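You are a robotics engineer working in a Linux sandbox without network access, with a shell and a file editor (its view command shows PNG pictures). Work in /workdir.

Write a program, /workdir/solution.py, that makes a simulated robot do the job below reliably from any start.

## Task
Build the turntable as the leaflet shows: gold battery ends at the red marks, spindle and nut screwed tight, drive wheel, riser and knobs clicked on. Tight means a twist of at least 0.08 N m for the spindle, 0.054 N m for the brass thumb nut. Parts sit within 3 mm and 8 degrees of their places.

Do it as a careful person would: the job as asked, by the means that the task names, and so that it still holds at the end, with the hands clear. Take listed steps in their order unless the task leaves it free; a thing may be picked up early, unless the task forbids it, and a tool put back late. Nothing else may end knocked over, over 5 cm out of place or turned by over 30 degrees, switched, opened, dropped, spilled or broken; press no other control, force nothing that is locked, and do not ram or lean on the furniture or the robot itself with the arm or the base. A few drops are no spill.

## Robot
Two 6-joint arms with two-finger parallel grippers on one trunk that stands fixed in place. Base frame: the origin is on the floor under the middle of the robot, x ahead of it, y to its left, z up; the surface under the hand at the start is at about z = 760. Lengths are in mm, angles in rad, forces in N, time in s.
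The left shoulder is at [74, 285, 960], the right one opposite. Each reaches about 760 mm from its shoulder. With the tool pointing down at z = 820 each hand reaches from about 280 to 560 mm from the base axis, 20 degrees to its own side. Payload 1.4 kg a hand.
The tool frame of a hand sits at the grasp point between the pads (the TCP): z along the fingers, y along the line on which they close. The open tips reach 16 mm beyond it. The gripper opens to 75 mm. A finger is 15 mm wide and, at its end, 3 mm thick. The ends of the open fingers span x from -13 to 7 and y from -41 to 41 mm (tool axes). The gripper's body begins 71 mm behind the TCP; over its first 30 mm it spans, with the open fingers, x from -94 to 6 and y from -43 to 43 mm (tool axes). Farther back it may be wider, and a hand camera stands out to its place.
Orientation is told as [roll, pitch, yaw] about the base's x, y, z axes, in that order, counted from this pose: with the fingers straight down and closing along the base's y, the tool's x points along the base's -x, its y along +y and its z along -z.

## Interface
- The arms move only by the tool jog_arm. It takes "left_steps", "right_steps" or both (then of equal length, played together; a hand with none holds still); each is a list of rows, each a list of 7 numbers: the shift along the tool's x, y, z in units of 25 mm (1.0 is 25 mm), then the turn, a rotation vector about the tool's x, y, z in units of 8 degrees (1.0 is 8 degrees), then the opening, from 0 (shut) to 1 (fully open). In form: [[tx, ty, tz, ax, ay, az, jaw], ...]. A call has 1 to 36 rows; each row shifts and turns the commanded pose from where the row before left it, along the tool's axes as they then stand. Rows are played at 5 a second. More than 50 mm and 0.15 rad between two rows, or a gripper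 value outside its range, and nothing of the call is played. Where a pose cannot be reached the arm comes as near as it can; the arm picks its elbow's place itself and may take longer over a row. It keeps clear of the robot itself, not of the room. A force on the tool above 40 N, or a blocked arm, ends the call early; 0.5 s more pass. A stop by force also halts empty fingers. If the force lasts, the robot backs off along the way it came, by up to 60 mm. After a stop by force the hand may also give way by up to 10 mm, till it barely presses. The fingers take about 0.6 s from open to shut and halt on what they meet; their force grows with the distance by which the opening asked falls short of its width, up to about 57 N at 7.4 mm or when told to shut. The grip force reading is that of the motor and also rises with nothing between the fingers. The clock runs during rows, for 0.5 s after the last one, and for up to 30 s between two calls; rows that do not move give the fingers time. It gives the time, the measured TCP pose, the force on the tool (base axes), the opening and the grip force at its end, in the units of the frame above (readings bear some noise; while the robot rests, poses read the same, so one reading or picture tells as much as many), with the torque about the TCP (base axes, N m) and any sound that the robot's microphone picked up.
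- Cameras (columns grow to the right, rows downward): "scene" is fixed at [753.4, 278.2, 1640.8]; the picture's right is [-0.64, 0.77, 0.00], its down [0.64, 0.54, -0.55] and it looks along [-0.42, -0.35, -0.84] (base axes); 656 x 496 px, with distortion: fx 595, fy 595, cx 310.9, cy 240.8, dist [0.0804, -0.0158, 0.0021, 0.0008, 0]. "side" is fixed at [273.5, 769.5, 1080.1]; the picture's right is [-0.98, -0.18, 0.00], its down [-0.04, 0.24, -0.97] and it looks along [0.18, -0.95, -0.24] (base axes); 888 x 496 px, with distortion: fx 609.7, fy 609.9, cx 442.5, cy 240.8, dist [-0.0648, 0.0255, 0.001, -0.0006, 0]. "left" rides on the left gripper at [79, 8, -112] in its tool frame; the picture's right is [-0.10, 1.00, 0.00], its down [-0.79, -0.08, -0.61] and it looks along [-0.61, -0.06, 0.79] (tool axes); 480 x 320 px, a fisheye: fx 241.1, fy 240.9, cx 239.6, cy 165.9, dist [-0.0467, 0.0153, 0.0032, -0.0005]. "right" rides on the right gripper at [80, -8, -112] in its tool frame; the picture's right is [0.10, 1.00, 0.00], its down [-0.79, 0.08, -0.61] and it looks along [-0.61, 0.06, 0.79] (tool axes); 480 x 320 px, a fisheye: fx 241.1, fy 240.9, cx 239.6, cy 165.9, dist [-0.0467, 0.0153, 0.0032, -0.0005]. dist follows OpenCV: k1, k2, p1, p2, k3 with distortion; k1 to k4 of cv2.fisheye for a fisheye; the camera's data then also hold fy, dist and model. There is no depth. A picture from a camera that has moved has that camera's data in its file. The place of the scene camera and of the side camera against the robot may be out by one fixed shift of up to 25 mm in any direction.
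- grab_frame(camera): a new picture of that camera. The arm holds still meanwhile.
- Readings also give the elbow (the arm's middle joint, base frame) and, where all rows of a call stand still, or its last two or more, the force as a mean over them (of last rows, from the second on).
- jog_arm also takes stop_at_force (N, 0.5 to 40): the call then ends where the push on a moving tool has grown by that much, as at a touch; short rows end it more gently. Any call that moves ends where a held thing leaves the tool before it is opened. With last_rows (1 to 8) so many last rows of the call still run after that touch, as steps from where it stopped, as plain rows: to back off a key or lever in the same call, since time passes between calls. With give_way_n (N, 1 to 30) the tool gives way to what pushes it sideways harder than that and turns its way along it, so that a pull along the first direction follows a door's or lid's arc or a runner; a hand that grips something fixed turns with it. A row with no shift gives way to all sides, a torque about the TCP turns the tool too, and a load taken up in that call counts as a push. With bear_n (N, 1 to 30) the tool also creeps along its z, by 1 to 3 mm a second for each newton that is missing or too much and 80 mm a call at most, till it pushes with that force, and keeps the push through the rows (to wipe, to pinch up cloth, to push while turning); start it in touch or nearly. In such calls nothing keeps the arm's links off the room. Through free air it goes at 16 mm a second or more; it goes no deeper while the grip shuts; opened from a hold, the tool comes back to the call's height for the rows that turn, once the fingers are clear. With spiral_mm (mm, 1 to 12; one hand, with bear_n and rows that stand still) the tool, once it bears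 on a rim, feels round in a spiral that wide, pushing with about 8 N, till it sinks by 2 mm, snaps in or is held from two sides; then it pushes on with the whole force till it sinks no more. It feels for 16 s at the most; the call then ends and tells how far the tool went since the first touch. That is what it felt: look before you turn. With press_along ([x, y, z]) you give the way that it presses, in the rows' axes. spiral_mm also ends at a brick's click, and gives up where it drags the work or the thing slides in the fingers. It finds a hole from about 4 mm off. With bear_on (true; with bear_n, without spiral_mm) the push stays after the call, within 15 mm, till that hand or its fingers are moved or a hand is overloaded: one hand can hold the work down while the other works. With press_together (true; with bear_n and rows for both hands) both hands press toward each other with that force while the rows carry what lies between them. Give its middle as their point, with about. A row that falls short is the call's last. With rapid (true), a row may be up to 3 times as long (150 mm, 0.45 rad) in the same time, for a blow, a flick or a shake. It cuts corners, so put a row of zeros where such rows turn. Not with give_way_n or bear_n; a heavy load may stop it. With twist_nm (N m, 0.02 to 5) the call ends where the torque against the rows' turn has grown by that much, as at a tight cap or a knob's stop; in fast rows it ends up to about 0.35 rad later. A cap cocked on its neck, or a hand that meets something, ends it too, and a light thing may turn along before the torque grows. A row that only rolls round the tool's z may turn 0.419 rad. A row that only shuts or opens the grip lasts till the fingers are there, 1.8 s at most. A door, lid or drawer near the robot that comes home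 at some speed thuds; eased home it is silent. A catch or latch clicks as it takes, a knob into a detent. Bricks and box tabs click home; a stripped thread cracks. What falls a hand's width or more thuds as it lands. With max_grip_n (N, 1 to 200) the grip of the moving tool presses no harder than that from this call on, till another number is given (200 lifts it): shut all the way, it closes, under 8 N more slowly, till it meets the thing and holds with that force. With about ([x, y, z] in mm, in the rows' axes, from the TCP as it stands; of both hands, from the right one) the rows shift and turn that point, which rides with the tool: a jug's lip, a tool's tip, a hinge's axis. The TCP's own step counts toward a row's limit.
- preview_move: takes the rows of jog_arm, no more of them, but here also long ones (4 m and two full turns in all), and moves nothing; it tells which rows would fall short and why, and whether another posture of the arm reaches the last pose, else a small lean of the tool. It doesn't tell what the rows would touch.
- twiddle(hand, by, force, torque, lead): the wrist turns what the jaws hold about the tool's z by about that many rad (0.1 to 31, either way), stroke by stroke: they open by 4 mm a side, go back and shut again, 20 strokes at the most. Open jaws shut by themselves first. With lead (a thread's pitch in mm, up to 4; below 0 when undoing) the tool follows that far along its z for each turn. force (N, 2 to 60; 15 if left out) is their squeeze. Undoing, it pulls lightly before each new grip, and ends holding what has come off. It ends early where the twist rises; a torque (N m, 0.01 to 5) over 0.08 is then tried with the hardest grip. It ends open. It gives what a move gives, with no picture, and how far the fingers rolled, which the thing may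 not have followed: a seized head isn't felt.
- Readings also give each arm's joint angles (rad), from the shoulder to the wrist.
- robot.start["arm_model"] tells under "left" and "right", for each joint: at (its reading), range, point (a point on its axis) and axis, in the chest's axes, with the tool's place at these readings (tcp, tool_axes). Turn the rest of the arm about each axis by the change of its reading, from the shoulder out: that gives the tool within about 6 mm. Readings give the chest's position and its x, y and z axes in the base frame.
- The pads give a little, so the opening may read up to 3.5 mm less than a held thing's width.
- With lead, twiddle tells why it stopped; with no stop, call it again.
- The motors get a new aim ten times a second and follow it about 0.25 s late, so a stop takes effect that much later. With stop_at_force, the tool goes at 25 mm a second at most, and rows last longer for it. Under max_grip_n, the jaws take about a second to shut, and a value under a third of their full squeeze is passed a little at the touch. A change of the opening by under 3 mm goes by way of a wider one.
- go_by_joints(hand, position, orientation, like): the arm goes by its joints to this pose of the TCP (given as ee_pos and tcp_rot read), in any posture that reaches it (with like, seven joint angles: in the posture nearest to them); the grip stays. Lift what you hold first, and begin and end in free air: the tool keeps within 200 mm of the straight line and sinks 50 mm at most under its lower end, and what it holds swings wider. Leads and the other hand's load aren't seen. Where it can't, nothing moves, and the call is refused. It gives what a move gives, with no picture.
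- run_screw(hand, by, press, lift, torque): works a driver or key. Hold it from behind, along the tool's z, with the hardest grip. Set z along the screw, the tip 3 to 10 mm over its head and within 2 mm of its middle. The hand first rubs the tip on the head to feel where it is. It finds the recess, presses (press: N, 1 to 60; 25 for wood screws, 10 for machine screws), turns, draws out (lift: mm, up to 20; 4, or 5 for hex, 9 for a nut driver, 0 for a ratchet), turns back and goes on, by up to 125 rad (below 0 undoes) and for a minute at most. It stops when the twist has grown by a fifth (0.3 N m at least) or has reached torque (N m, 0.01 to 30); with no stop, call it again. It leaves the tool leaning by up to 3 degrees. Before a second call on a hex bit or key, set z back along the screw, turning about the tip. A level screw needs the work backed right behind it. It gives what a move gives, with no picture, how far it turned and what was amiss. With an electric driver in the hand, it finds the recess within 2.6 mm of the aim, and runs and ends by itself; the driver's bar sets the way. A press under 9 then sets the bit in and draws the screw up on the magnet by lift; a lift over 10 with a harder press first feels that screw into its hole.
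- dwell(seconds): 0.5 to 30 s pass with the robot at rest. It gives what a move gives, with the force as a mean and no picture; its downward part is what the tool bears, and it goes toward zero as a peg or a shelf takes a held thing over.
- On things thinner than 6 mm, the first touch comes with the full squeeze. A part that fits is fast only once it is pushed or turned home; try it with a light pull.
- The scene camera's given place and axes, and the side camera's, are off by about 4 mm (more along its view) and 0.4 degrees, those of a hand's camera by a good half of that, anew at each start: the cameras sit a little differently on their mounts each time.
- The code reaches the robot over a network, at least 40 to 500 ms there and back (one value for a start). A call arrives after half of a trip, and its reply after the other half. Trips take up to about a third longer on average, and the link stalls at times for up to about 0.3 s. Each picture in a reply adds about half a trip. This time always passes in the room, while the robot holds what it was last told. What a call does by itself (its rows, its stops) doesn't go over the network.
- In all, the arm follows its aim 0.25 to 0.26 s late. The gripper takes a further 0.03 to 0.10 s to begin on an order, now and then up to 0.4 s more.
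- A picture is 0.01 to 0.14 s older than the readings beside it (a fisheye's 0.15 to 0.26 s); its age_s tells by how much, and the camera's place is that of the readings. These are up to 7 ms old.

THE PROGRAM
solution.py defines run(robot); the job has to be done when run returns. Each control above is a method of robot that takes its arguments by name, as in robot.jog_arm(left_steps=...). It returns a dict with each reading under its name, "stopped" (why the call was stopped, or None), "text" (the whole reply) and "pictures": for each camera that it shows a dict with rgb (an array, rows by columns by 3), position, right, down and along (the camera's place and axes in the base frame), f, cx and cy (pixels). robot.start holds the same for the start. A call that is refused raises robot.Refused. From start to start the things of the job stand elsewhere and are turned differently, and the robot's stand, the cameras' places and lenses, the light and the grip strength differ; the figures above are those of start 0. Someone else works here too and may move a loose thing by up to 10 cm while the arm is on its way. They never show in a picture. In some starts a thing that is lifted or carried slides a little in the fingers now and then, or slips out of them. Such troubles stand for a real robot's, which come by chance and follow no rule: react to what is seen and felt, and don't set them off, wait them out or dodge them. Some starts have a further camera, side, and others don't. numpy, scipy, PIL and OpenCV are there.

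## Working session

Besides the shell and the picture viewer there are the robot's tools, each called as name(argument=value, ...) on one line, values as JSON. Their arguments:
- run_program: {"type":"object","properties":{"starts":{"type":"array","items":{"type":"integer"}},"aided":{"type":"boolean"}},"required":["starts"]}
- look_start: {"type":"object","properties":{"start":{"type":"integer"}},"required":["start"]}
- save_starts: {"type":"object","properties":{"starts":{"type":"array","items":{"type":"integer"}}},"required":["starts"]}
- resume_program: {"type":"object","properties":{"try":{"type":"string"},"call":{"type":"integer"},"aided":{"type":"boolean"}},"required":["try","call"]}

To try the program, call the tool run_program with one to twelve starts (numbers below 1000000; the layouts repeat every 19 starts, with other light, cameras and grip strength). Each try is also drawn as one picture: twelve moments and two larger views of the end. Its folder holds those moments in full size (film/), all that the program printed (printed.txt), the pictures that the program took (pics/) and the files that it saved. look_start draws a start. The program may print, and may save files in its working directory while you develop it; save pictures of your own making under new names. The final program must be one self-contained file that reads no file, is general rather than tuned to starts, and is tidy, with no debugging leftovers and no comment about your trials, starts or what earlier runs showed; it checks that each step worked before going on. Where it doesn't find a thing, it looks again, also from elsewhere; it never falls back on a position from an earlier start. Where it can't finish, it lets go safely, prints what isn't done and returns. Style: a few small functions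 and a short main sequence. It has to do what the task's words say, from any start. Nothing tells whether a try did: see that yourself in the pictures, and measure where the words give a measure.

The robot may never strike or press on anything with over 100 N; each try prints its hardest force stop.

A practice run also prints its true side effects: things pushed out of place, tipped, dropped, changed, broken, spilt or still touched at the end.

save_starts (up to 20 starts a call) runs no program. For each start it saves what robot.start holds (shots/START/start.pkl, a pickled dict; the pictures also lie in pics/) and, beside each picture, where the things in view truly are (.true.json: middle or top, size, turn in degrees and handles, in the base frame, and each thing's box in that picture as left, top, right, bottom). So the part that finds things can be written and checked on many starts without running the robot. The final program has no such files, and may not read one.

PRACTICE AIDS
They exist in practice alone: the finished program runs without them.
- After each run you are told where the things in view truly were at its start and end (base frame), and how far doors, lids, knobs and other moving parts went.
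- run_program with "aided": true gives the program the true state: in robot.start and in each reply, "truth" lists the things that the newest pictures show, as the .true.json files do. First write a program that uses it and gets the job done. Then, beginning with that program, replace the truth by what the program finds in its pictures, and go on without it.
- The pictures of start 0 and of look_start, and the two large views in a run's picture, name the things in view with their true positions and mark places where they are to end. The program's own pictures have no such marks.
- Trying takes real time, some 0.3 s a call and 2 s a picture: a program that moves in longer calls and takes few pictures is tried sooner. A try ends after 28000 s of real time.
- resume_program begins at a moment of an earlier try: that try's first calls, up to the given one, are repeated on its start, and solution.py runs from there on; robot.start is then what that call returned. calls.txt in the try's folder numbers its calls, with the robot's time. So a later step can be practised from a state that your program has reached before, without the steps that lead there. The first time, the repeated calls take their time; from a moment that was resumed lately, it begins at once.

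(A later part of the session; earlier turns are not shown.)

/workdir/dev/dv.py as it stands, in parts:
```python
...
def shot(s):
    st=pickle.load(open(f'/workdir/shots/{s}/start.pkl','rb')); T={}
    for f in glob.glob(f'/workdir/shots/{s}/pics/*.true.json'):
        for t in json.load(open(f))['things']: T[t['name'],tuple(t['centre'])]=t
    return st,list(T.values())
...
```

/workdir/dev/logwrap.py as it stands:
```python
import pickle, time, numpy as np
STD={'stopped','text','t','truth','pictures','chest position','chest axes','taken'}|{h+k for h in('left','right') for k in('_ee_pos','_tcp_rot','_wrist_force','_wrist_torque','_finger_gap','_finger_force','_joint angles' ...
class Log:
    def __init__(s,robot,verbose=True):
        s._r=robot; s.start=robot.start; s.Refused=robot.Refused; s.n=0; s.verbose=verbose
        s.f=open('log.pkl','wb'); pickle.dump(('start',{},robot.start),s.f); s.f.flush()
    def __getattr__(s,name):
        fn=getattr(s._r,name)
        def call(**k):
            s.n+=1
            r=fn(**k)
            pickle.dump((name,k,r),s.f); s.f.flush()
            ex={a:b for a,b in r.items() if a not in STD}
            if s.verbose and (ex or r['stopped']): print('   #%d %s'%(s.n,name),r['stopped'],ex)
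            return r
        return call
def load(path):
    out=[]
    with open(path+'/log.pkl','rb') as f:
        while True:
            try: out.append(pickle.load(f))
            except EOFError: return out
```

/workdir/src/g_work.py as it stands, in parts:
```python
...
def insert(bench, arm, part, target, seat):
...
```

```bash
cd /workdir && cat dev/harness.py dev/ed.py dev/dv.py dev/ov.py dev/t21.py tile.py solution.py
```

```text
"""dev only: logging hooks, state snapshots"""
import os
for k in('OMP_NUM_THREADS','OPENBLAS_NUM_THREADS'): os.environ[k]='1'
from dv import *
import logwrap,traceback
import g_work,f_plan,e_bench,d_arm
from g_work import *
cv2.setNumThreads(1)
class H: robot=None; bench=None; out=None; states=None
def say(*a):
    t=' '.join(x.name if isinstance(x,Thing) else '%.2f'%x if isinstance(x,(float,np.floating)) else np.array2string(x,precision=1,suppress_small=True,separator=',').replace(' ','') if isinstance(x,np.ndarray) else str(x) for x in a)
    print('#%d'%getattr(H.robot,'n',0),t,file=H.out,flush=True)
g_work.note=say
ARM=('error','doubt','aim','seen_at','opening','mount','told_mount','mount_twists','joints','gap','force')
def dump(B):
    car=[None,B.mat,B.base,*B.arms]
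    return dict(arms=[{k:getattr(a,k) for k in ARM} for a in B.arms],
      things=[(t.local,car.index(t.carrier),getattr(t,'attitude',None)) for t in(B.mat,B.base,B.room,*B.parts)])
def restore(B,S):
    car=[None,B.mat,B.base,*B.arms]
    for a,d in zip(B.arms,S['arms']): a.__dict__.update(pickle.loads(pickle.dumps(d)))
    for t,(l,c,at) in zip((B.mat,B.base,B.room,*B.parts),S['things']): t.local,t.carrier,t.attitude=l,car[c],at
def snap(tag,part=None):
    if H.states: pickle.dump((H.robot.n,tag,part and H.bench.parts.index(part),dump(H.bench)),H.states); H.states.flush()
def states(run):
    out=[]
    with open(rundir(run)+'/states.pkl','rb') as f:
        while True:
            try: out.append(pickle.load(f))
            except EOFError: return out
def rundir(run): return run if os.path.isdir(run) else glob.glob('/workdir/runs/*'+run)[0]
def deg(t): return t*[1,1,1,57.3,57.3,57.3]
class Log(logwrap.Log):
    def __getattr__(s,name):
        fn=getattr(s._r,name)
        def call(**k):
            s.n+=1; r=fn(**k); s.t=r.get('t',getattr(s,'t',0)) if 't' in r else s.__dict__.get('t',0)
            slim=dict(r)
            if 'pictures' in r: slim['pictures']={c:{**p,'rgb':cv2.imencode('.png',np.asarray(p['rgb']))[1]} for c,p in r['pictures'].items()}
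            pickle.dump((name,k,slim),s.f); s.f.flush()
            if r.get('truth'): s.truth=r['truth']
            ex={a:b for a,b in r.items() if a not in logwrap.STD}
            if ex or r.get('stopped'): say('  !',name,r.get('stopped'),ex)
            return r
        return call
def unpack(r): return {**r,'pictures':{c:{**p,'rgb':cv2.imdecode(p['rgb'],1)} for c,p in r['pictures'].items()}}
def hook(owner,name,after=None,before=None):
    fn=getattr(owner,name)
    def w(*a,**k):
        x=before(*a) if before else None
        try: r=fn(*a,**k)
        except Mishap as m:
            if not hasattr(m,'said'): m.said=1; say('  MISHAP in',name,m)
            raise
        if after: after(x,r,*a)
        return r
    setattr(owner,name,w)
    for m in(g_work,f_plan):
        if getattr(m,name,None) is fn: setattr(m,name,w)
def _init(x,r,B,*a): H.bench=B
hook(Bench,'__init__',_init)
def _al(x,r,e,*a): H.edges=e
hook(Edges,'align',_al)
def _base(B): F=inverse(B.mat.frame)@B.base.frame; return np.r_[F[:2,3]-(16.6,0),np.degrees(turn_of(F)[2])]
hook(Bench,'look',lambda x,r,B,a:say('  look',a.side[0],H.edges.share(),len(H.edges.owner),deg(twist_between(x[1],a.frame)),'base',_base(B)),lambda B,a:(snap('look'+a.side[0]),a.frame))
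hook(Bench,'spot',lambda x,r,B,p,t:say('  spot',r,len(H.edges.owner),deg(twist_between(x[1],t.frame))),lambda B,p,t:(snap('spot',t),t.frame))
def _free(B,p,t):
    snap('inhand',t); f=t.frame
    for re in((6,3),(3,2)): e=Edges(p,[t],B.things(),1); e.align({t:doubt(2,3)},re)
    d=deg(twist_between(f,t.frame)); t.frame=f; return f,d
hook(Bench,'spot_in_hand',lambda x,r,B,p,t:say('  inhand',r,len(H.edges.owner),deg(twist_between(x[0],t.frame)),'free',x[1]),_free)
hook(Arm,'settle',lambda x,r,a,f,p,*_:say('  settle',H.robot.n-x,apply(a.frame,p)-apply(f,p)),lambda *a:H.robot.n)
hook(Arm,'shut',lambda x,r,a,f:say('  shut',a.gap,a.reply[a.side+'_finger_force'],deg(twist_between(x,a.frame))),lambda a,f:a.frame)
hook(Arm,'press',lambda x,r,a,f:say('  press',f,deg(twist_between(x,a.frame))),lambda a,f:a.frame)
hook(f_plan,'plan_leg',lambda x,r,B,p:say('PLAN',p,B.parts.index(p),r[0].side,ang(p.frame@r[1]),r[2],ang(r[2].frame@r[3]@r[1]),'t=%.0f'%H.robot.t),lambda B,p:snap('plan',p))
def _truth(x,r,B,arm,p,*a):
    T=[t for t in H.robot.__dict__.get('truth',[]) if NAMES.get(t['name'])==p.name]
    if T and hasattr(H,'M'):
        c=apply(H.M@inverse(B.mat.frame)@p.frame,(p.points[:,2].min()+p.points[:,2].max())/2*Z); t=min(T,key=lambda t:np.linalg.norm(t['centre']-c))
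        say('  TRUTH',np.array(t['centre'])-c,t['yaw'],t['tilt'],t['foot_top_z'])
hook(g_work,'release',_truth); g_work.truth=lambda *a:_truth(0,0,*a)
def begin(robot):
    H.robot=Log(robot); H.robot.t=0; H.out=open('notes.txt','w'); H.states=open('states.pkl','wb'); return H.robot
def track(run,nd=12):
    """per call: (n, name, side, aim, joints, reply, kwargs)"""
    L=load(rundir(run)); out=[]
    class R: start=L[0][2]
    A={s:Arm(R,s) for s in('left','right')}; cmd={s:forward(a.joints) for s,a in A.items()}
    for n,(name,k,r) in enumerate(L):
        if name=='go_by_joints':
            s=k['hand']; cmd[s]=pose(k['position']-A[s].shoulder,Rotation.from_euler('xyz',k['orientation']).as_matrix())@DOWN; A[s].note(r); q=A[s].joints
        elif name=='jog_arm':
            s='left' if 'left_steps' in k else 'right'
            for row in np.round(k[s+"_steps"],nd): cmd[s]=cmd[s]@pose(np.array(row[:3])*25,np.radians(row[3:6])*8)
            A[s].note(r); q=A[s].joints
        elif name=='grab_frame' and k['camera'] in A:
            s=k['camera']; q=backward(pose(-A[s].shoulder)@Picture(unpack(r)['pictures'][s]).told@inverse(A[s].told_mount))
        else: out.append((n,name,None,None,None,r,k)); continue
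        out.append((n,name,s,backward(cmd[s]),q,r,k))
    return out
def show(run,a,b):
    T=track(run)
    for i in range(a,b+1):
        n,name,s,aim,q,r,k=T[i]
        if s: print(n,name[:4],'%.2f'%r.get('t',0),'aim-q',np.degrees(aim-q),'dq',np.degrees(q-T[i-1][4]),np.round(r.get(s+'_mean force',r.get(s+'_wrist_force',0)),1),r.get(s+'_wrist_torque',''))
class Replay:
    def __init__(s,run):
        s.L=load(rundir(run)); s.S=states(run); s.start=s.L[0][2]; s.n=0; H.robot=s; H.out=sys.stdout; s.B=Bench(s,np.eye(4))
    def grab_frame(s,camera): return unpack(s.L[s.n][2])
    def at(s,n):
        """redo the look of call n; returns arm, picture"""
        st=[x for x in s.S if x[0]==n-1 and x[1].startswith('look')][-1]; restore(s.B,st[3]); s.n=n; a=s.B.arms[st[1][-1]=='r']
        try: return a,s.B.look(a)
        except Mishap: restore(s.B,st[3]); return a,a.picture()[0]
    def after(s,n): return [(x[1],s.B.parts[x[2]]) for x in s.S if x[0]==n and x[1] in('spot','inhand')]
def tag(im,t): im=np.ascontiguousarray(im); cv2.putText(im,str(t),(4,16),0,.55,(255,255,0),1); return im
def rectify(p,F,u,v,ur,vr,o=(0,0,0),sc=12,gain=1.6):
    """view of the plane o+a*u+b*v of frame F with a 5 mm grid"""
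    a,b=np.meshgrid(np.arange(*ur,1/sc),np.arange(vr[1],vr[0],-1/sc))
    im=(p.sample(p.pixels(apply(F,np.add(o,a[...,None]*u+b[...,None]*v))),p.rgb)*gain).clip(0,255).astype(np.uint8)
    for x in range(-100,100,5):
        for y in range(-100,100,5): cv2.circle(im,(round((x-ur[0])*sc),round((vr[1]-y)*sc)),2 if x==0 or y==0 else 1,(255,0,0) if x==0 or y==0 else (255,255,255),-1)
    return im
"""tiny edit helpers"""
import glob
def _f(k): return glob.glob('/workdir/src/%s_*.py'%k)[0] if len(k)==1 else '/workdir/'+k
def rep(k,old,new):
    s=open(_f(k)).read(); assert s.count(old)==1,(k,s.count(old),old); open(_f(k),'w').write(s.replace(old,new))
def fn(k,name,new):
    """replace a whole def/class by name"""
    import ast
    s=open(_f(k)).read(); N=[n for n in ast.walk(ast.parse(s)) if isinstance(n,(ast.FunctionDef,ast.ClassDef)) and n.name==name]; assert len(N)==1,(name,len(N))
    L=s.split('\n'); n=N[0]; a=min([n.lineno]+[d.lineno for d in n.decorator_list])-1; b=n.end_lineno
    if not new.strip():
        while b<len(L) and not L[b].strip(): b+=1
    L[a:b]=new.strip('\n').split('\n') if new.strip() else []; open(_f(k),'w').write('\n'.join(L))
"""dev helpers"""
import sys; sys.path[:0]=['/workdir/src','/workdir/dev']
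import pickle,json,glob,time
from c_kit import *
from model0 import overlay,sheet
from logwrap import load
np.set_printoptions(precision=2,suppress=True,linewidth=190)
NAMES={'roller':'roller','battery':'battery','circuit board':'board','motor':'motor','ball bearing':'bearing','turntable platter':'platter','spacer washer':'washer','drive wheel':'wheel','spindle':'spindle','brass thumb nut':'nut','display riser':'riser','control knob':'knob'}
def shot(s):
    st=pickle.load(open(f'/workdir/shots/{s}/start.pkl','rb')); T={}
    for f in glob.glob(f'/workdir/shots/{s}/pics/*.true.json'):
        for t in json.load(open(f))['things']: T[t['name'],tuple(t['centre'])]=t
    return st,list(T.values())
def truemat(T): return pose(np.array([t for t in T if t['name']=='ball bearing'][0]['centre'])*[1,1,0]+[92.2,-140,760])
def from_truth(B,T,M=None):
    """place loose parts from truth (dev)"""
    M=truemat(T) if M is None else M; knobs=[p for p in B.parts if p.name=='knob']
    for t in T:
        n=NAMES[t['name']]; p=[p for p in B.parts if p.name==n][0]
        if p.stand is not None: continue
        c=np.array(t['centre'])-M[:3,3]
        if n=='spindle' and t['foot_top_z'][0]==771: p.carrier,p.local=B.mat,SPINDLE_STAND; continue
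        p.attitude=np.eye(4) if t['tilt']<30 else spin(Z,t['yaw'])@p.attitudes()[1]
        p.frame=B.resting(p,p.attitude,c[None])[0]
def ang(F):
    """tilt from down, yaw of -x axis"""
    return round(np.degrees(np.arccos(-F[2,2].clip(-1,1)))*(1 if F[2,0]<=0 else -1)), round(np.degrees(np.arctan2(-F[0,1],F[1,1])))
"""ov.py run scale half cols n... : overlays (half=0: whole picture)"""
from harness import *
sc,half,cols=map(int,sys.argv[2:5]); ims=[]; R=Replay(sys.argv[1])
for n in sys.argv[5:]:
    if 'start' in n: R=Replay(n); continue
    raw=n.endswith('r'); n=int(n.rstrip('r')); a,p=R.at(n); B=R.B; c=apply(a.frame,PAD)
    for k,t in R.after(n):
        try: (B.spot if k=='spot' else B.spot_in_hand)(p,t)
        except Mishap: pass
        if t.local is not None: c=apply(t.frame,t.points.mean(0))
    u=np.clip(p.pixels(c).round().astype(int),half,(480-half,320-half))
    ims.append(tag(overlay(p,B.things()[:1] if raw else B.things()+B.loads(a),sc,(u[0]-half,u[1]-half,u[0]+half,u[1]+half) if half else None,B.things()),n))
sheet(ims,cols)
from dv import *
from g_work import *
import f_plan
class R: pass
oc=f_plan.cheapest_route; C=[]
def cr(*a):
    r=oc(*a); C.append(r[0]); return r
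f_plan.cheapest_route=cr
for s in map(int,sys.argv[1:]):
    st,T=shot(s); r=R(); r.start=st; B=Bench(r,truemat(T)); from_truth(B,T); out=[]; t0=time.time()
    for p in B.parts:
        if p.local is None: continue
        o=p.name[:4]
        for leg in range(3):
            try: arm,hold,tg,seat=plan_leg(B,p)
            except Mishap: o+=' FAIL'; break
            o+=' %s%.0f(%d/%d>%d/%d)'%(arm.side[0].upper(),C[-1],*ang(p.frame@hold),*ang(tg.frame@seat@hold))
            if tg is B.base: break
            p.carrier,p.local=None,tg.frame@seat
        p.carrier,p.local=B.base,p.site; out.append(o)
    print(s,'%.1fs'%(time.time()-t0),'; '.join(out))
#!/usr/bin/env python3
"""tile.py out cols scale img[:x0,y0,x1,y1] ..."""
import sys
from PIL import Image, ImageDraw
out,cols,sc=sys.argv[1],int(sys.argv[2]),float(sys.argv[3])
ims=[]
for a in sys.argv[4:]:
    f,*c=a.split(':'); im=Image.open(f).convert('RGB')
    if c: im=im.crop(tuple(int(v) for v in c[0].split(',')))
    im=im.resize((int(im.width*sc),int(im.height*sc)),Image.BICUBIC)
    ImageDraw.Draw(im).text((2,2),f.split('/')[-1],fill=(255,255,0)); ims.append(im)
w=max(i.width for i in ims);h=max(i.height for i in ims)
W=Image.new('RGB',(w*cols,h*((len(ims)+cols-1)//cols)))
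for j,im in enumerate(ims): W.paste(im,(w*(j%cols),h*(j//cols)))
W.save(out)
import sys; sys.path.insert(0,'/workdir/dev')
from harness import *
def run(robot):
    robot=begin(robot); l=Arm(robot,'left'); a=Arm(robot,'right'); l.jump(l.home)
    q=a.solve(pose((467,0,860))@spin(Z,110)@spin(Y,170)@pose(-PAD)); e=np.radians(np.eye(6))
    def seq(t,f,js,n):
        o=[]; t0=robot.t
        for i in range(n): f(i); o.append(np.degrees(a.joints-q))
        print(t,'%.2f s'%((robot.t-t0)/n),file=H.out); print(np.array(o).T[js],file=H.out,flush=True)
    a.jump(q)
    seq('jump same',lambda i:a.jump(q),[1,2,3],10)
    seq('jog same',lambda i:a.play([q]),[1,2,3],24)
    seq('jog 6 rows',lambda i:a.play([q]*6),[1,2,3],10)
    q=a.solve(pose((467,0,860))@spin(Z,30)@spin(Y,165)@pose(-PAD)); a.jump(q)
    seq('jump j4',lambda i:a.jump(q+e[3]*.1*min(i,20-i)),[1,2,3],26)
    seq('jump j2',lambda i:a.jump(q+e[1]*.15*min(i,20-i)),[1,2,3],26)
```

View /workdir/start0/pics/000_scene.png

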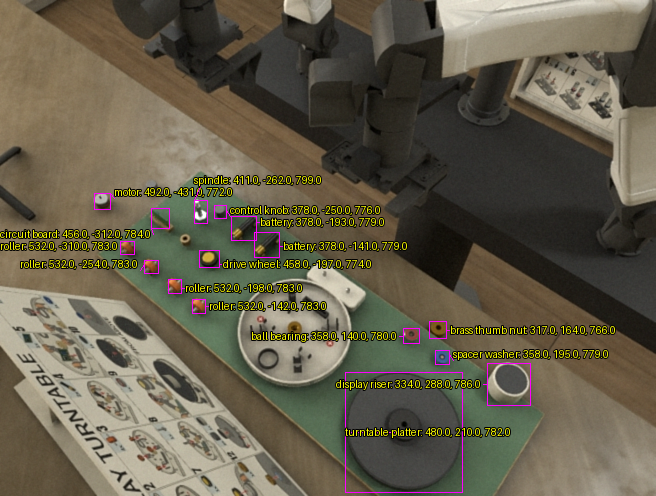

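```bash
cd /workdir && ls v | head -50; ls runs/009_start0; tail -120 runs/009_start0/notes.txt
```

```text
a.png
b.png
s0.png
scenes0.png
scenes12.png
scenes18.png
scenes6.png
side0.png
calls.txt
film
film.png
log.pkl
notes.txt
pics
printed.txt
solution.py
states.pkl
#198   look r 0.73 1697 [1.,-1.7,0.1,-0.,0.1,-0.2] base [0.1,-0.,-0.1]
#198   inhand 1.00 71 [0.,0.,0.,-0.,-0.,0.] free [-0.4,-0.,0.7,0.1,1.5,-0.5]
#203   settle 5 [0.8,0.6,0.9]
#204 entered battery 0 -0.45
#206   press 8 [0.5,-1.2,0.8,0.3,-0.3,-0.2]
#209   look r 0.69 1823 [-1.,1.8,-1.1,0.,-0.,0.3] base [0.1,-0.2,-0.1]
#209   spot 0.87 120 [-1.1,-0.7,0.,-0.,-0.,-0.]
#209   TRUTH [1.2,-0.2,0.] -90.00 90 [778.0, 794.0]
#209 PLAN board 6 right (5, 0) base (5, 0) t=311
#211   look r 0.66 1133 [-0.2,0.9,0.5,0.3,0.1,-0.1] base [-0.7,-0.5,-0.1]
#211   spot 0.89 118 [-0.,0.6,0.,0.,0.,-0.1]
#213   settle 1 [-0.,-0.1,0.4]
#214   shut 38.90 20.50 [-0.4,1.8,-1.6,0.4,0.,0.]
#215   look r 0.55 1065 [0.8,-2.,1.1,-0.1,-0.2,-0.3] base [-0.2,-1.,-0.4]
#215   spot 0.60 98 [-1.5,-0.1,0.,-0.,0.,-0.6]
#218   look r 0.68 1832 [-0.9,0.5,-1.4,-0.3,-0.,0.4] base [0.1,0.,-0.]
#218   inhand 0.81 144 [1.8,0.,1.2,0.,-6.4,0.] free [2.8,0.2,-0.1,0.4,-5.9,0.3]
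#221   settle 2 [0.3,-1.6,0.4]
#222   look r 0.70 1732 [0.,0.9,0.3,0.,-0.2,-0.] base [-0.1,0.2,-0.]
#222   inhand 0.90 144 [0.,0.,0.,-0.,0.,-0.] free [0.9,0.,-1.6,-0.3,0.6,-0.2]
#232   settle 10 [2.3,1.3,6.1]
#233 entered board 0 8.82
#235   settle 0 [-0.3,0.3,-0.8]
#236   look r 0.71 1708 [0.8,-1.7,-0.7,0.1,0.3,-0.2] base [-0.1,0.3,0.]
#236   inhand 0.76 151 [0.,0.,0.,-0.,0.,-0.] free [0.8,0.3,-3.1,0.4,3.3,0.9]
#237   settle 1 [0.5,0.2,2.5]
#238 entered board 1 7.79
#243   settle 3 [1.4,2.,0.9]
#244   look r 0.71 1804 [0.2,0.2,0.6,0.,-0.1,-0.] base [-0.1,0.2,0.]
#244   inhand 0.82 146 [-0.,-0.,0.,-0.,0.,-0.] free [0.9,0.3,-2.1,0.1,1.4,0.3]
#245   settle 1 [2.,1.,5.2]
#246 entered board 2 1.63
#248   press 8 [0.4,-1.,0.8,0.2,-0.3,-0.1]
#251   look r 0.71 1925 [-1.5,1.7,-1.2,-0.1,0.,0.3] base [-0.1,0.1,0.]
#251   spot 0.80 114 [-0.4,-0.1,0.,-0.,0.,0.1]
#251   TRUTH [-1.3,0.,1.5] -90.00 2 [780.0, 806.0]
#252 PLAN motor 7 right (20, -50) base (20, 20) t=366
#254   look r 0.65 278 [-1.2,0.4,4.,0.1,0.1,-0.7] base [-0.1,0.1,0.]
#254   spot 0.80 128 [0.4,0.,0.,0.,0.,0.]
#255   settle 0 [0.7,-0.5,1.]
#256   shut 22.80 20.90 [-0.3,-0.,-0.8,-0.1,0.,0.2]
#257   look r 0.50 359 [-0.1,0.3,-0.6,0.4,-0.,0.3] base [-0.1,0.1,0.]
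#257   spot 0.69 100 [0.3,0.2,0.,0.,0.,-0.]
#260   look r 0.73 1450 [2.7,-1.1,-1.9,-0.2,-0.5,0.3] base [0.3,0.1,0.]
#260   inhand 0.65 95 [0.,0.,0.,-0.,0.,-0.] free [2.1,1.9,-2.1,1.9,-1.7,0.]
#263   settle 2 [1.4,1.1,1.5]
#264   look r 0.74 1536 [0.5,-1.1,-0.8,-0.,0.1,0.] base [0.2,-0.,0.]
#264   inhand 0.59 102 [0.,0.,0.,-0.,0.,-0.] free [-0.5,-0.1,-0.2,-0.9,0.9,-0.1]
#278   settle 14 [1.2,0.4,4.6]
#279 entered motor 0 3.13
#283   settle 2 [-0.8,-0.1,-0.6]
#284   look r 0.73 1551 [-0.6,0.4,-0.3,0.,0.1,-0.] base [-0.1,0.,-0.1]
#284   inhand 0.54 98 [0.,0.,0.,-0.,0.,0.] free [0.3,0.7,-0.8,-0.1,-0.,0.]
#285   settle 1 [-0.3,-0.2,-0.5]
#286 entered motor 1 -0.39
#288   press 8 [0.4,-1.,-1.3,0.1,-0.2,-0.1]
#291   look r 0.75 1511 [-0.7,1.4,0.3,0.,-0.1,0.2] base [0.1,0.,-0.]
#291   spot 0.84 77 [-0.1,-0.6,0.,0.,-0.,-0.]
#291   TRUTH [0.2,-0.4,-0.5] 32.00 0 [779.0, 804.0]
#292 PLAN wheel 8 right (20, -40) base (20, 30) t=421
#294   look r 0.61 988 [-0.6,1.4,1.2,0.5,0.1,-0.] base [1.,0.6,-0.]
#294   spot 1.00 170 [-0.1,0.2,0.,0.,0.,0.]
#297   settle 2 [0.3,0.7,0.8]
#298   shut 28.40 21.10 [1.1,-1.1,0.1,-0.2,-0.2,-0.2]
#299   look r 0.54 900 [0.1,-0.6,-0.2,-0.,-0.1,0.3] base [1.,0.6,-0.]
#299   spot 0.98 122 [0.4,0.2,0.,0.,0.,-0.]
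#302   look r 0.74 1464 [0.4,-1.5,-1.1,-0.3,0.,-0.5] base [0.3,-0.,0.]
#302   inhand 0.98 116 [0.,0.,0.,-0.,0.,0.] free [-0.6,-0.1,0.3,-0.5,3.9,-0.]
#306   settle 3 [-0.5,-1.,1.1]
#307   look r 0.73 1499 [0.4,-0.3,-0.5,-0.,-0.,-0.1] base [0.3,-0.1,0.]
#307   inhand 1.00 119 [0.,0.,0.,0.,-0.,0.] free [0.,0.2,-0.2,-0.6,1.6,0.]
#309   settle 2 [1.4,0.8,5.7]
#310 entered wheel 0 2.25
#311   ! jog_arm None {'heard': 'snap'}
#312   press 15 [0.7,-0.7,-3.4,0.2,-0.3,-0.1]
#315   look r 0.75 1557 [-1.3,2.1,-0.2,0.1,0.1,0.3] base [0.2,0.,0.]
#315   spot 0.99 152 [-0.1,-0.,0.,0.,-0.,-0.]
#315   TRUTH [0.,0.,0.8] -18.00 0 [796.0, 806.0]
#316 PLAN spindle 9 right (10, 10) base (10, 30) t=455
#318   look r 0.72 1475 [-0.7,1.1,-0.3,0.1,0.,-0.1] base [-0.3,0.1,-0.1]
#318   spot 0.56 124 [4.9,1.5,0.,0.,0.,30.1]
#321   settle 2 [-0.2,-0.4,-0.4]
#322   shut 6.60 49.10 [0.7,0.,1.1,0.1,-0.3,-0.]
#323   look r 0.71 1378 [0.6,-1.5,0.5,0.1,-0.3,-0.3] base [-0.4,0.3,0.3]
#323   spot 0.68 93 [-4.6,-2.4,0.,0.,0.,0.5]
#326   look r 0.69 1727 [-1.2,0.2,-0.3,-0.3,0.,0.1] base [-0.1,0.4,-0.2]
#326   inhand 0.82 87 [0.,0.,0.,0.,-0.,-0.] free [1.5,0.5,-1.8,0.6,-0.4,7.]
#333   settle 6 [-0.9,-1.4,0.2]
#334   look r 0.69 1724 [-0.8,0.4,-1.2,-0.1,0.1,0.3] base [0.1,0.,-0.2]
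#334   inhand 0.73 95 [0.,0.,0.,0.,0.,0.] free [0.9,-0.3,-0.5,-1.4,-2.1,7.4]
#336   settle 2 [2.,1.7,7.5]
#337 entered spindle 0 -0.95
#339   press 4 [0.5,1.,-3.,0.4,-0.8,-0.]
#339 swing 90 -70
#340 stroke 0 5.30 0.06 [0.8,1.2,4.8] [-0.1,2.5,-0.8,1.4,0.1,-0.8]
#342   look r 0.73 1585 [-0.4,0.4,1.1,0.,-0.,-0.] base [-0.5,0.7,0.1]
#342   TRUTH [0.6,-0.7,-0.2] 110.00 0 [787.0, 847.0]
#358   settle 14 [0.5,-0.2,-1.2]
#359   shut 6.60 48.10 [-1.1,-1.,0.5,-0.3,0.3,0.2]
#360 stroke 1 5.15 0.05 [0.6,1.3,6.3] [-0.1,2.6,-1.2,1.8,-0.3,-0.9]
#362   look r 0.71 1587 [0.9,0.,0.2,0.1,-0.2,-0.1] base [-0.7,1.6,0.1]
#362   TRUTH [1.5,-3.4,0.9] -51.00 0 [787.0, 847.0]
#369   settle 5 [1.8,1.1,2.]
#370   shut 6.60 32.60 [-1.4,-0.3,-0.3,-0.,0.4,0.]
#371 stroke 2 6.55 -0.01 [0.8,0.1,5.1] [0.,2.9,-1.7,2.,0.3,-0.8]
#373   look r 0.72 1589 [-0.6,-0.2,-0.2,-0.1,0.1,0.1] base [-0.7,1.3,0.1]
#373   TRUTH [0.3,-0.2,-1.1] 154.00 0 [786.0, 846.0]
#380   settle 5 [3.3,4.3,5.8]
#381   shut 0.00 0.00 [-2.2,1.8,-0.6,0.2,0.5,0.3]
#382 stroke 3 -1.45 0.02 [1.7,-1.1,-0.4] [0.3,1.9,-2.5,4.6,1.2,0.2]
#384   look r 0.67 1576 [0.4,0.5,0.2,0.,-0.2,0.2] base [-1.8,2.4,0.4]
#384   TRUTH [-11.5,2.,8.5] 154.00 0 [786.0, 846.0]
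#391   settle 5 [2.1,1.3,2.4]
#392   shut 6.90 38.20 [-0.7,-0.2,-0.2,-0.1,0.1,-0.]
#393 stroke 4 -1.74 0.00 [-2.9,-1.3,2.3] [-0.,2.9,-1.7,2.,0.6,-0.7]
#395   look r 0.71 1589 [0.1,-0.,0.1,0.1,-0.,-0.3] base [-0.8,1.2,0.1]
#395   TRUTH [0.1,0.1,7.1] -7.00 0 [786.0, 846.0]
#402   settle 5 [2.7,2.3,0.9]
#403   shut 5.90 37.60 [-1.9,1.3,1.,-0.,0.3,0.1]
#404   ! jog_arm stopped in row 6 (right hand): the held thing left the tool; the commanded pose is now the measured one {'stopped in row 6 (right hand)': 'the held thing left the tool; the commanded pose is now the measured one'}
```

```bash
cd /workdir && cat runs/011_start0/notes.txt; cat runs/010_start0/notes.txt | head -60; python - <<'E'
import sys; sys.path.insert(0,'dev')
from dv import *
for t in shot(0)[1]: print({k:v for k,v in t.items() if k!='box'})
E
```

```text
jump same 1.03 s
[[-0.55 -0.23 -0.23 -0.24 -0.24 -0.28 -0.29 -0.29 -0.29 -0.31]
 [-0.05 -0.65 -0.65 -0.61 -0.61 -0.52 -0.47 -0.47 -0.47 -0.43]
 [-0.27  0.13  0.13  0.09  0.09  0.05  0.02  0.02  0.02 -0.02]]
jog same 1.02 s
[[-0.31 -0.35 -0.36 -0.36 -0.44 -0.44 -0.44 -0.46 -0.5  -0.5  -0.51 -0.18 -0.18 -0.18 -0.19 -0.19 -0.23 -0.25 -0.25 -0.25 -0.26 -0.26 -0.26 -0.25]
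 [-0.43 -0.34 -0.3  -0.3  -0.09 -0.09 -0.09 -0.05  0.04  0.04  0.08 -0.57 -0.57 -0.57 -0.52 -0.52 -0.44 -0.39 -0.39 -0.39 -0.34 -0.34 -0.34 -0.29]
 [-0.02 -0.06 -0.09 -0.09 -0.21 -0.21 -0.21 -0.25 -0.29 -0.29 -0.32  0.11  0.11  0.11  0.07  0.07  0.03 -0.   -0.   -0.   -0.03 -0.03 -0.03 -0.1 ]]
jog 6 rows 2.04 s
[[-0.29 -0.31 -0.31 -0.32 -0.32 -0.16 -0.17 -0.22 -0.23 -0.23]
 [-0.2  -0.16 -0.16 -0.11 -0.11 -0.39 -0.34 -0.26 -0.21 -0.21]
 [-0.14 -0.17 -0.17 -0.21 -0.21 -0.03 -0.06 -0.1  -0.13 -0.13]]
jump j4 1.03 s
[[ 0.92  0.79  0.79  0.74  0.75  0.51  0.54  0.57  0.55  0.52  0.42  0.57  0.54  0.59  0.57  0.57  0.59  0.46  0.57  0.47  0.47  0.43  0.42  0.42  0.43  0.53]
 [-0.4   0.05  0.05  0.21  0.18  0.33  0.24  0.16  0.23  0.63  0.78  0.1  -0.03 -0.18 -0.34 -0.37  0.14  0.31  0.18  0.29  0.27  0.02  0.02 -0.   -0.01 -0.33]
 [ 0.36  0.18  0.18  0.22  0.25  0.51  0.58  0.62  0.52  0.43  0.67  0.91  0.9   1.    1.05  1.07  0.27  0.12  0.25  0.12  0.14 -0.07 -0.06 -0.03 -0.05 -0.11]]
jump j2 1.04 s
[[ 0.53  0.52  0.55  0.47  0.51  0.53  0.53  0.64  0.57  0.6   0.66  0.63  0.61  0.65  0.73  0.69  0.69  0.61  0.56  0.6   0.56  0.57  0.63  0.63  0.48  0.48]
 [-0.06 -0.06  0.11  0.16  0.06  0.05  0.21 -0.02  0.1   0.11  0.01  0.06  0.11 -0.25  0.35  0.4   0.17  0.28  0.   -0.11 -0.07 -0.27 -0.35 -0.4  -0.14 -0.18]
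 [ 0.02  0.04 -0.05  0.05  0.09  0.03 -0.13  0.28  0.12  0.08  0.13  0.11  0.07  0.27 -0.29 -0.29 -0.13 -0.09 -0.01  0.17  0.18  0.03  0.1   0.15  0.04  0.09]]
#2 jump [-0.1,0.5,-0.,0.2,0.5,0.5] elbow -58.62 [-1.1,-0.3,-4.1,0.1,0.7,0.4]
#3 cw [-0.3,0.2,-1.2,0.7,-0.2,-0.5] elbow -57.36 [2.8,-1.3,3.3,0.1,-0.4,-0.8]
#4 ccw [0.3,0.4,0.1,0.1,0.3,0.5] elbow -58.72 [-2.6,2.2,-3.8,-0.1,0.5,0.8]
#5 cw [-0.3,-0.3,1.1,-0.7,-0.3,-0.2] elbow -59.62 [1.5,-2.5,-1.8,-0.2,-0.1,-0.5]
#6 ccw [0.3,0.3,-1.3,0.7,0.3,0.5] elbow -57.33 [-0.9,4.,3.,0.4,-0.1,0.9]
#7 cw [-0.1,0.6,-1.1,0.8,-0.5,-0.4] elbow -57.46 [1.5,-2.1,-0.5,-0.5,-0.1,-0.6]
#8 ccw [0.4,-0.1,-0.4,0.4,0.3,0.2] elbow -58.26 [-2.1,3.3,2.7,0.3,0.,0.6]
#9 cw [-0.2,0.7,-1.2,0.6,-0.3,-0.3] elbow -57.35 [2.3,-1.4,-0.7,-0.2,-0.1,-0.5]
#10 ccw [0.3,1.1,-1.8,1.1,0.3,0.3] elbow -56.91 [-1.9,2.5,-1.9,-0.1,0.5,0.6]
#11 still [0.3,0.9,-1.5,0.9,0.2,0.3] elbow -57.21 [-1.7,2.5,-1.7,-0.1,0.4,0.6]
#12 wiggle [0.1,0.5,-1.9,0.6,0.2,0.1] elbow -56.77 [1.9,3.3,3.8,0.6,-0.5,0.2]
#13 wiggle [0.,0.3,0.2,-0.1,0.1,0.] elbow -58.84 [-0.8,0.,-3.6,-0.2,0.4,0.1]
#14 jump [0.1,0.4,0.1,-0.,0.1,0.] elbow -58.79 [-1.2,0.1,-4.1,-0.2,0.5,0.1]
#15 open [0.,0.2,-0.9,0.3,0.2,0.1] elbow -57.77 [0.6,1.7,2.1,0.4,-0.2,0.2]
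#16   shut 0.00 0.00 [-0.4,0.8,-1.7,-0.1,0.2,0.2]
#16 shut [-0.,-0.4,-0.2,-0.,0.1,0.] elbow -58.48 [1.,0.9,3.8,0.5,-0.4,0.]
#17 open [0.,-0.1,-0.6,0.3,0.2,0.] elbow -58.03 [0.7,1.2,3.6,0.4,-0.3,0.]
#18   shut 0.00 0.00 [1.,0.4,0.3,0.2,-0.1,-0.]
#18 shut [0.1,-0.3,-0.2,0.2,0.1,0.] elbow -58.45 [-0.3,0.8,3.3,0.3,-0.1,0.1]
#19 open [0.1,0.1,-1.7,0.9,0.2,0.] elbow -56.96 [1.3,2.1,6.9,0.6,-0.5,0.1]
#20   shut 0.00 0.10 [0.9,0.8,3.9,0.2,-0.4,0.]
#20 shut [0.,0.,-0.8,0.4,0.2,0.] elbow -57.91 [0.4,1.3,3.,0.4,-0.2,0.1]
#26 calls [-0.1,-0.1,0.4,0.1,0.1,0.1] elbow -59.11 [-1.1,-1.3,-1.1,-0.2,0.4,0.1]
#32 calls [0.,0.1,-0.6,0.3,0.2,0.1] elbow -58.11 [0.1,0.8,1.6,0.2,-0.,0.1]
#38 calls [0.1,0.8,-2.4,1.1,0.1,0.1] elbow -56.31 [1.7,2.1,3.2,0.3,-0.3,0.2]
{'name': 'roller', 'centre': [532.0, -142.0, 783.0], 'size': [22.0, 22.0, 26.0], 'yaw': -90.0, 'tilt': 90, 'foot_top_z': [769.0, 796.0]}
{'name': 'roller', 'centre': [532.0, -198.0, 783.0], 'size': [22.0, 22.0, 26.0], 'yaw': -90.0, 'tilt': 90, 'foot_top_z': [769.0, 796.0]}
{'name': 'roller', 'centre': [532.0, -254.0, 783.0], 'size': [22.0, 22.0, 26.0], 'yaw': -90.0, 'tilt': 90, 'foot_top_z': [769.0, 796.0]}
{'name': 'roller', 'centre': [532.0, -310.0, 783.0], 'size': [22.0, 22.0, 26.0], 'yaw': -90.0, 'tilt': 90, 'foot_top_z': [769.0, 796.0]}
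{'name': 'battery', 'centre': [378.0, -141.0, 779.0], 'size': [14.0, 14.0, 50.0], 'yaw': -90.0, 'tilt': 90, 'foot_top_z': [771.0, 787.0]}
{'name': 'battery', 'centre': [378.0, -193.0, 779.0], 'size': [14.0, 14.0, 50.0], 'yaw': -90.0, 'tilt': 90, 'foot_top_z': [771.0, 787.0]}
{'name': 'circuit board', 'centre': [456.0, -312.0, 784.0], 'size': [40.0, 5.0, 26.0], 'yaw': -90.0, 'tilt': 0, 'foot_top_z': [771.0, 797.0]}
{'name': 'motor', 'centre': [492.0, -431.0, 772.0], 'size': [24.0, 24.0, 25.0], 'yaw': -37.0, 'tilt': 0, 'foot_top_z': [760.0, 785.0]}
{'name': 'ball bearing', 'centre': [358.0, 140.0, 780.0], 'size': [22.0, 22.0, 7.0], 'yaw': -90.0, 'tilt': 0, 'foot_top_z': [777.0, 784.0]}
{'name': 'turntable platter', 'centre': [480.0, 210.0, 782.0], 'size': [158.0, 158.0, 26.0], 'yaw': -90.0, 'tilt': 0, 'foot_top_z': [769.0, 795.0]}
{'name': 'spacer washer', 'centre': [358.0, 195.0, 779.0], 'size': [20.0, 20.0, 4.0], 'yaw': -90.0, 'tilt': 0, 'foot_top_z': [777.0, 781.0]}
{'name': 'drive wheel', 'centre': [458.0, -197.0, 774.0], 'size': [30.0, 30.0, 10.0], 'yaw': -90.0, 'tilt': 0, 'foot_top_z': [769.0, 779.0]}
{'name': 'spindle', 'centre': [411.0, -262.0, 799.0], 'size': [19.0, 22.0, 60.0], 'yaw': -171.0, 'tilt': 0, 'foot_top_z': [769.0, 829.0]}
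{'name': 'brass thumb nut', 'centre': [317.0, 164.0, 766.0], 'size': [24.0, 24.0, 12.0], 'yaw': -115.0, 'tilt': 0, 'foot_top_z': [760.0, 772.0]}
{'name': 'display riser', 'centre': [334.0, 288.0, 786.0], 'size': [49.0, 49.0, 35.0], 'yaw': 95.0, 'tilt': 0, 'foot_top_z': [769.0, 804.0]}
{'name': 'control knob', 'centre': [378.0, -250.0, 776.0], 'size': [19.0, 19.0, 15.0], 'yaw': -90.0, 'tilt': 0, 'foot_top_z': [769.0, 784.0]}
```

```bash
cd /workdir && ls runs/003_start0/pics runs/004_start0/pics runs/002_start0/pics | head -80; cat dev/model0.py | tail -40; cat dev/logwrap.py
```

```text
runs/002_start0/pics:
000_left.json
000_left.png
000_right.json
000_right.png
000_scene.json
000_scene.png
000_side.json
000_side.png
002_left.json
002_left.png

runs/003_start0/pics:
000_left.json
000_left.png
000_right.json
000_right.png
000_scene.json
000_scene.png
000_side.json
000_side.png
002_left.json
002_left.png
067_left.json
067_left.png
068_scene.json
068_scene.png
069_side.json
069_side.png
071_left.json
071_left.png
073_left.json
073_left.png
076_left.json
076_left.png
077_side.json
077_side.png
079_left.json
079_left.png
082_left.json
082_left.png
083_side.json
083_side.png
085_left.json
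085_left.png
088_left.json
088_left.png
089_side.json
089_side.png
091_left.json
091_left.png

runs/004_start0/pics:
000_left.json
000_left.png
000_right.json
000_right.png
000_scene.json
000_scene.png
000_side.json
000_side.png
      Thing('motor',[Tube(p.motr,0,p.motb,(90,25,20,0.)),Tube(p.motr,p.motb,p.motz,STEEL),Tube(p.mots,p.motz,25,BLACK)],pose(np.array([p.mox,p.moy,0])-o)),
      Thing('knob',[Tube(p.knr,0,p.knz,GREY)],pose(np.array([184,-80,0])-o)),
      Thing('nut',[Tube(p.nutr,0,12,BRASS,p.nutb)],pose(np.array([185,442,0])-o))]
def gripmask(h):
    m=np.zeros((320,480),np.uint8)
    poly=np.array([(170,132),(190,132),(192,268),(235,268),(235,238),(295,235),(293,122),(312,122),(385,190),(402,232),(360,320),(135,320),(135,285),(88,240)])
    if h=='right': poly=poly*(-1,1)+(479,0)
    cv2.fillPoly(m,[poly],1); m[225:,140:340]=1; return cv2.dilate(m,np.ones((9,9),np.uint8))
def coarse(pic,things,rng=30,rolls=(-4,-2,0,2,4)):
    e=Edges(pic,things,spacing=4)
    sm=cv2.GaussianBlur(pic.rgb,(0,0),1.5); gx=cv2.Sobel(sm,-1,1,0)/8; gy=cv2.Sobel(sm,-1,0,1)/8
    T0=pic.frame; best=(-1,None)
    a=np.arange(-rng,rng+1,2.)/241
    P,_,n=e.lay(); e.points=P[:,0]
    for r in rolls:
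        for ax in a:
            Ts=[T0@pose(turn=(ax,ay,np.radians(r))) for ay in a]; uv=[]
            for T in Ts: pic.frame=T; uv.append(pic.pixels(e.points))
            uv=np.stack(uv,1)
            s=e.likeness(pic.sample(uv,gx)*n[:,None,:1]+pic.sample(uv,gy)*n[:,None,1:]); s=(s/(s+4)).mean(0)
            if s.max()>best[0]: best=(s.max(),Ts[s.argmax()])
    pic.frame=best[1]; return best[0]
def track(pic,things,rounds=((8,6,4),(4,3,2),(2,2))):
    for reaches in rounds:
        e=Edges(pic,things); pic.cov=e.align({pic:doubt(10,5)},reaches)[pic]
    return e.share()
def overlay(pic,things,sc=3,crop=None,others=()):
    e=Edges(pic,things,others,spacing=1); _,uv,n=e.lay()
    im=cv2.resize(pic.rgb,None,fx=sc,fy=sc,interpolation=cv2.INTER_CUBIC).clip(0,255).astype(np.uint8)
    if len(uv):
      off,st=e.measure(uv,n,2)
      for p,o,s in zip((uv+.5)*sc-.5,off,st):
        x,y=int(round(p[0])),int(round(p[1])); im[y:y+1+(sc>3),x:x+1+(sc>3)]=(0,255,255) if abs(o)<.8 and s>3 else (255,0,255)
    if crop is not None: im=im[crop[1]*sc:crop[3]*sc,crop[0]*sc:crop[2]*sc]
    return im
def sheet(ims,cols,path='/workdir/v/a.png'):
    h=max(i.shape[0] for i in ims);w=max(i.shape[1] for i in ims)
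    W=np.zeros((h*((len(ims)+cols-1)//cols),w*cols,3),np.uint8)
    for j,i in enumerate(ims): W[h*(j//cols):h*(j//cols)+i.shape[0],w*(j%cols):w*(j%cols)+i.shape[1]]=i
    cv2.imwrite(path,W[...,::-1])
import pickle, time, numpy as np
STD={'stopped','text','t','truth','pictures','chest position','chest axes','taken'}|{h+k for h in('left','right') for k in('_ee_pos','_tcp_rot','_wrist_force','_wrist_torque','_finger_gap','_finger_force','_joint angles','_elbow','_mean force'," joints allow a turn about the tool's z of")}
class Log:
    def __init__(s,robot,verbose=True):
        s._r=robot; s.start=robot.start; s.Refused=robot.Refused; s.n=0; s.verbose=verbose
        s.f=open('log.pkl','wb'); pickle.dump(('start',{},robot.start),s.f); s.f.flush()
    def __getattr__(s,name):
        fn=getattr(s._r,name)
        def call(**k):
            s.n+=1
            r=fn(**k)
            pickle.dump((name,k,r),s.f); s.f.flush()
            ex={a:b for a,b in r.items() if a not in STD}
            if s.verbose and (ex or r['stopped']): print('   #%d %s'%(s.n,name),r['stopped'],ex)
            return r
        return call
def load(path):
    out=[]
    with open(path+'/log.pkl','rb') as f:
        while True:
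            try: out.append(pickle.load(f))
            except EOFError: return out
```

```bash
cd /workdir && ./tile.py v/a.png 2 2 runs/003_start0/pics/0{71,73,76,79}_left.png
```

```text
(no output)
```

View /workdir/v/a.png

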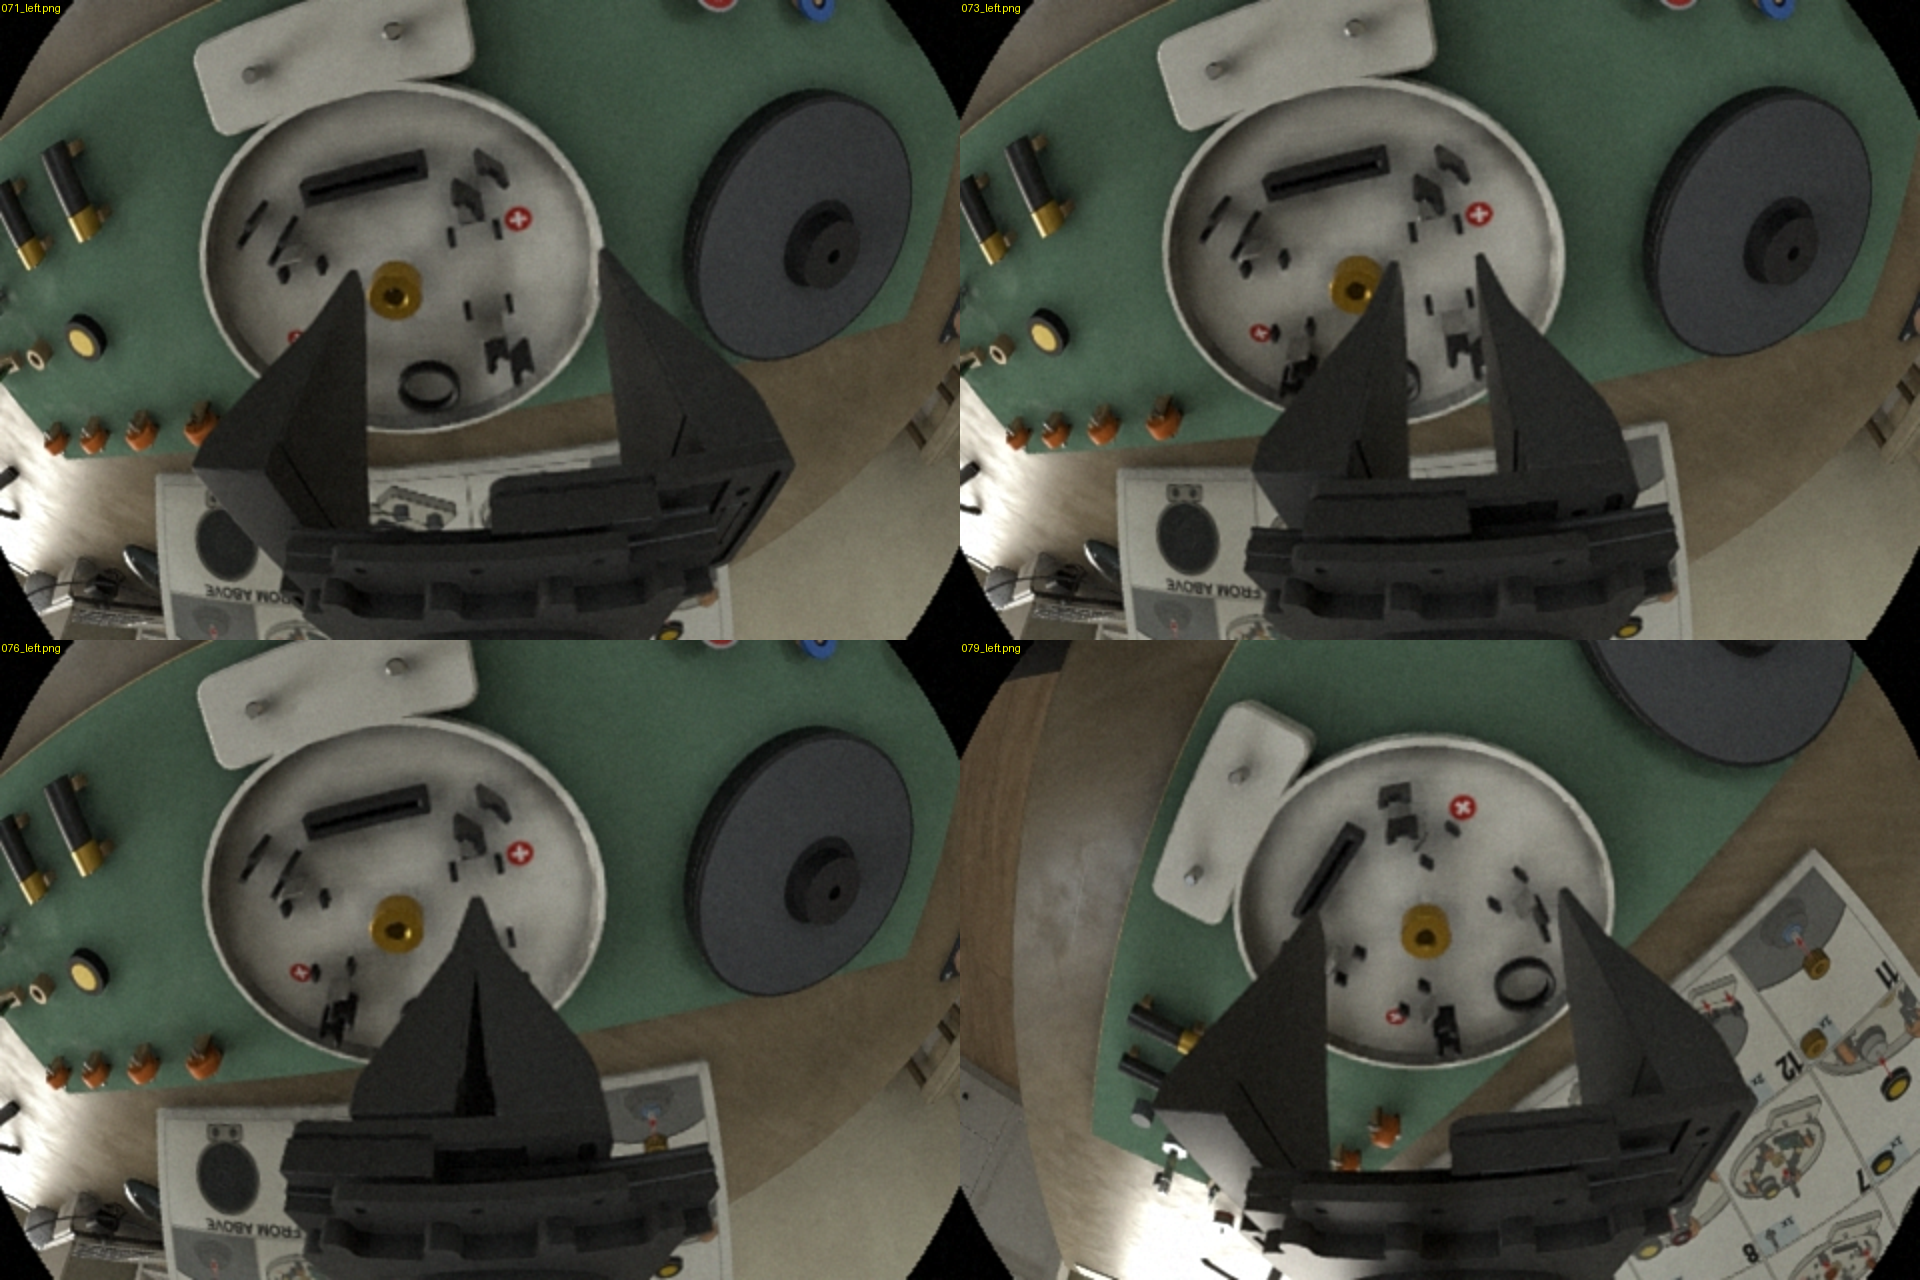

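```bash
cd /workdir && ls runs/004_start0/pics | head -70; ls pics; ./tile.py v/a.png 2 2 $(ls runs/004_start0/pics/*left.png | tail -n +2 | head -4)
```

```text
000_left.json
000_left.png
000_right.json
000_right.png
000_scene.json
000_scene.png
000_side.json
000_side.pngTraceback (most recent call last):
  File "/workdir/./tile.py", line 12, in <module>
    w=max(i.width for i in ims);h=max(i.height for i in ims)
ValueError: max() iterable argument is empty
```

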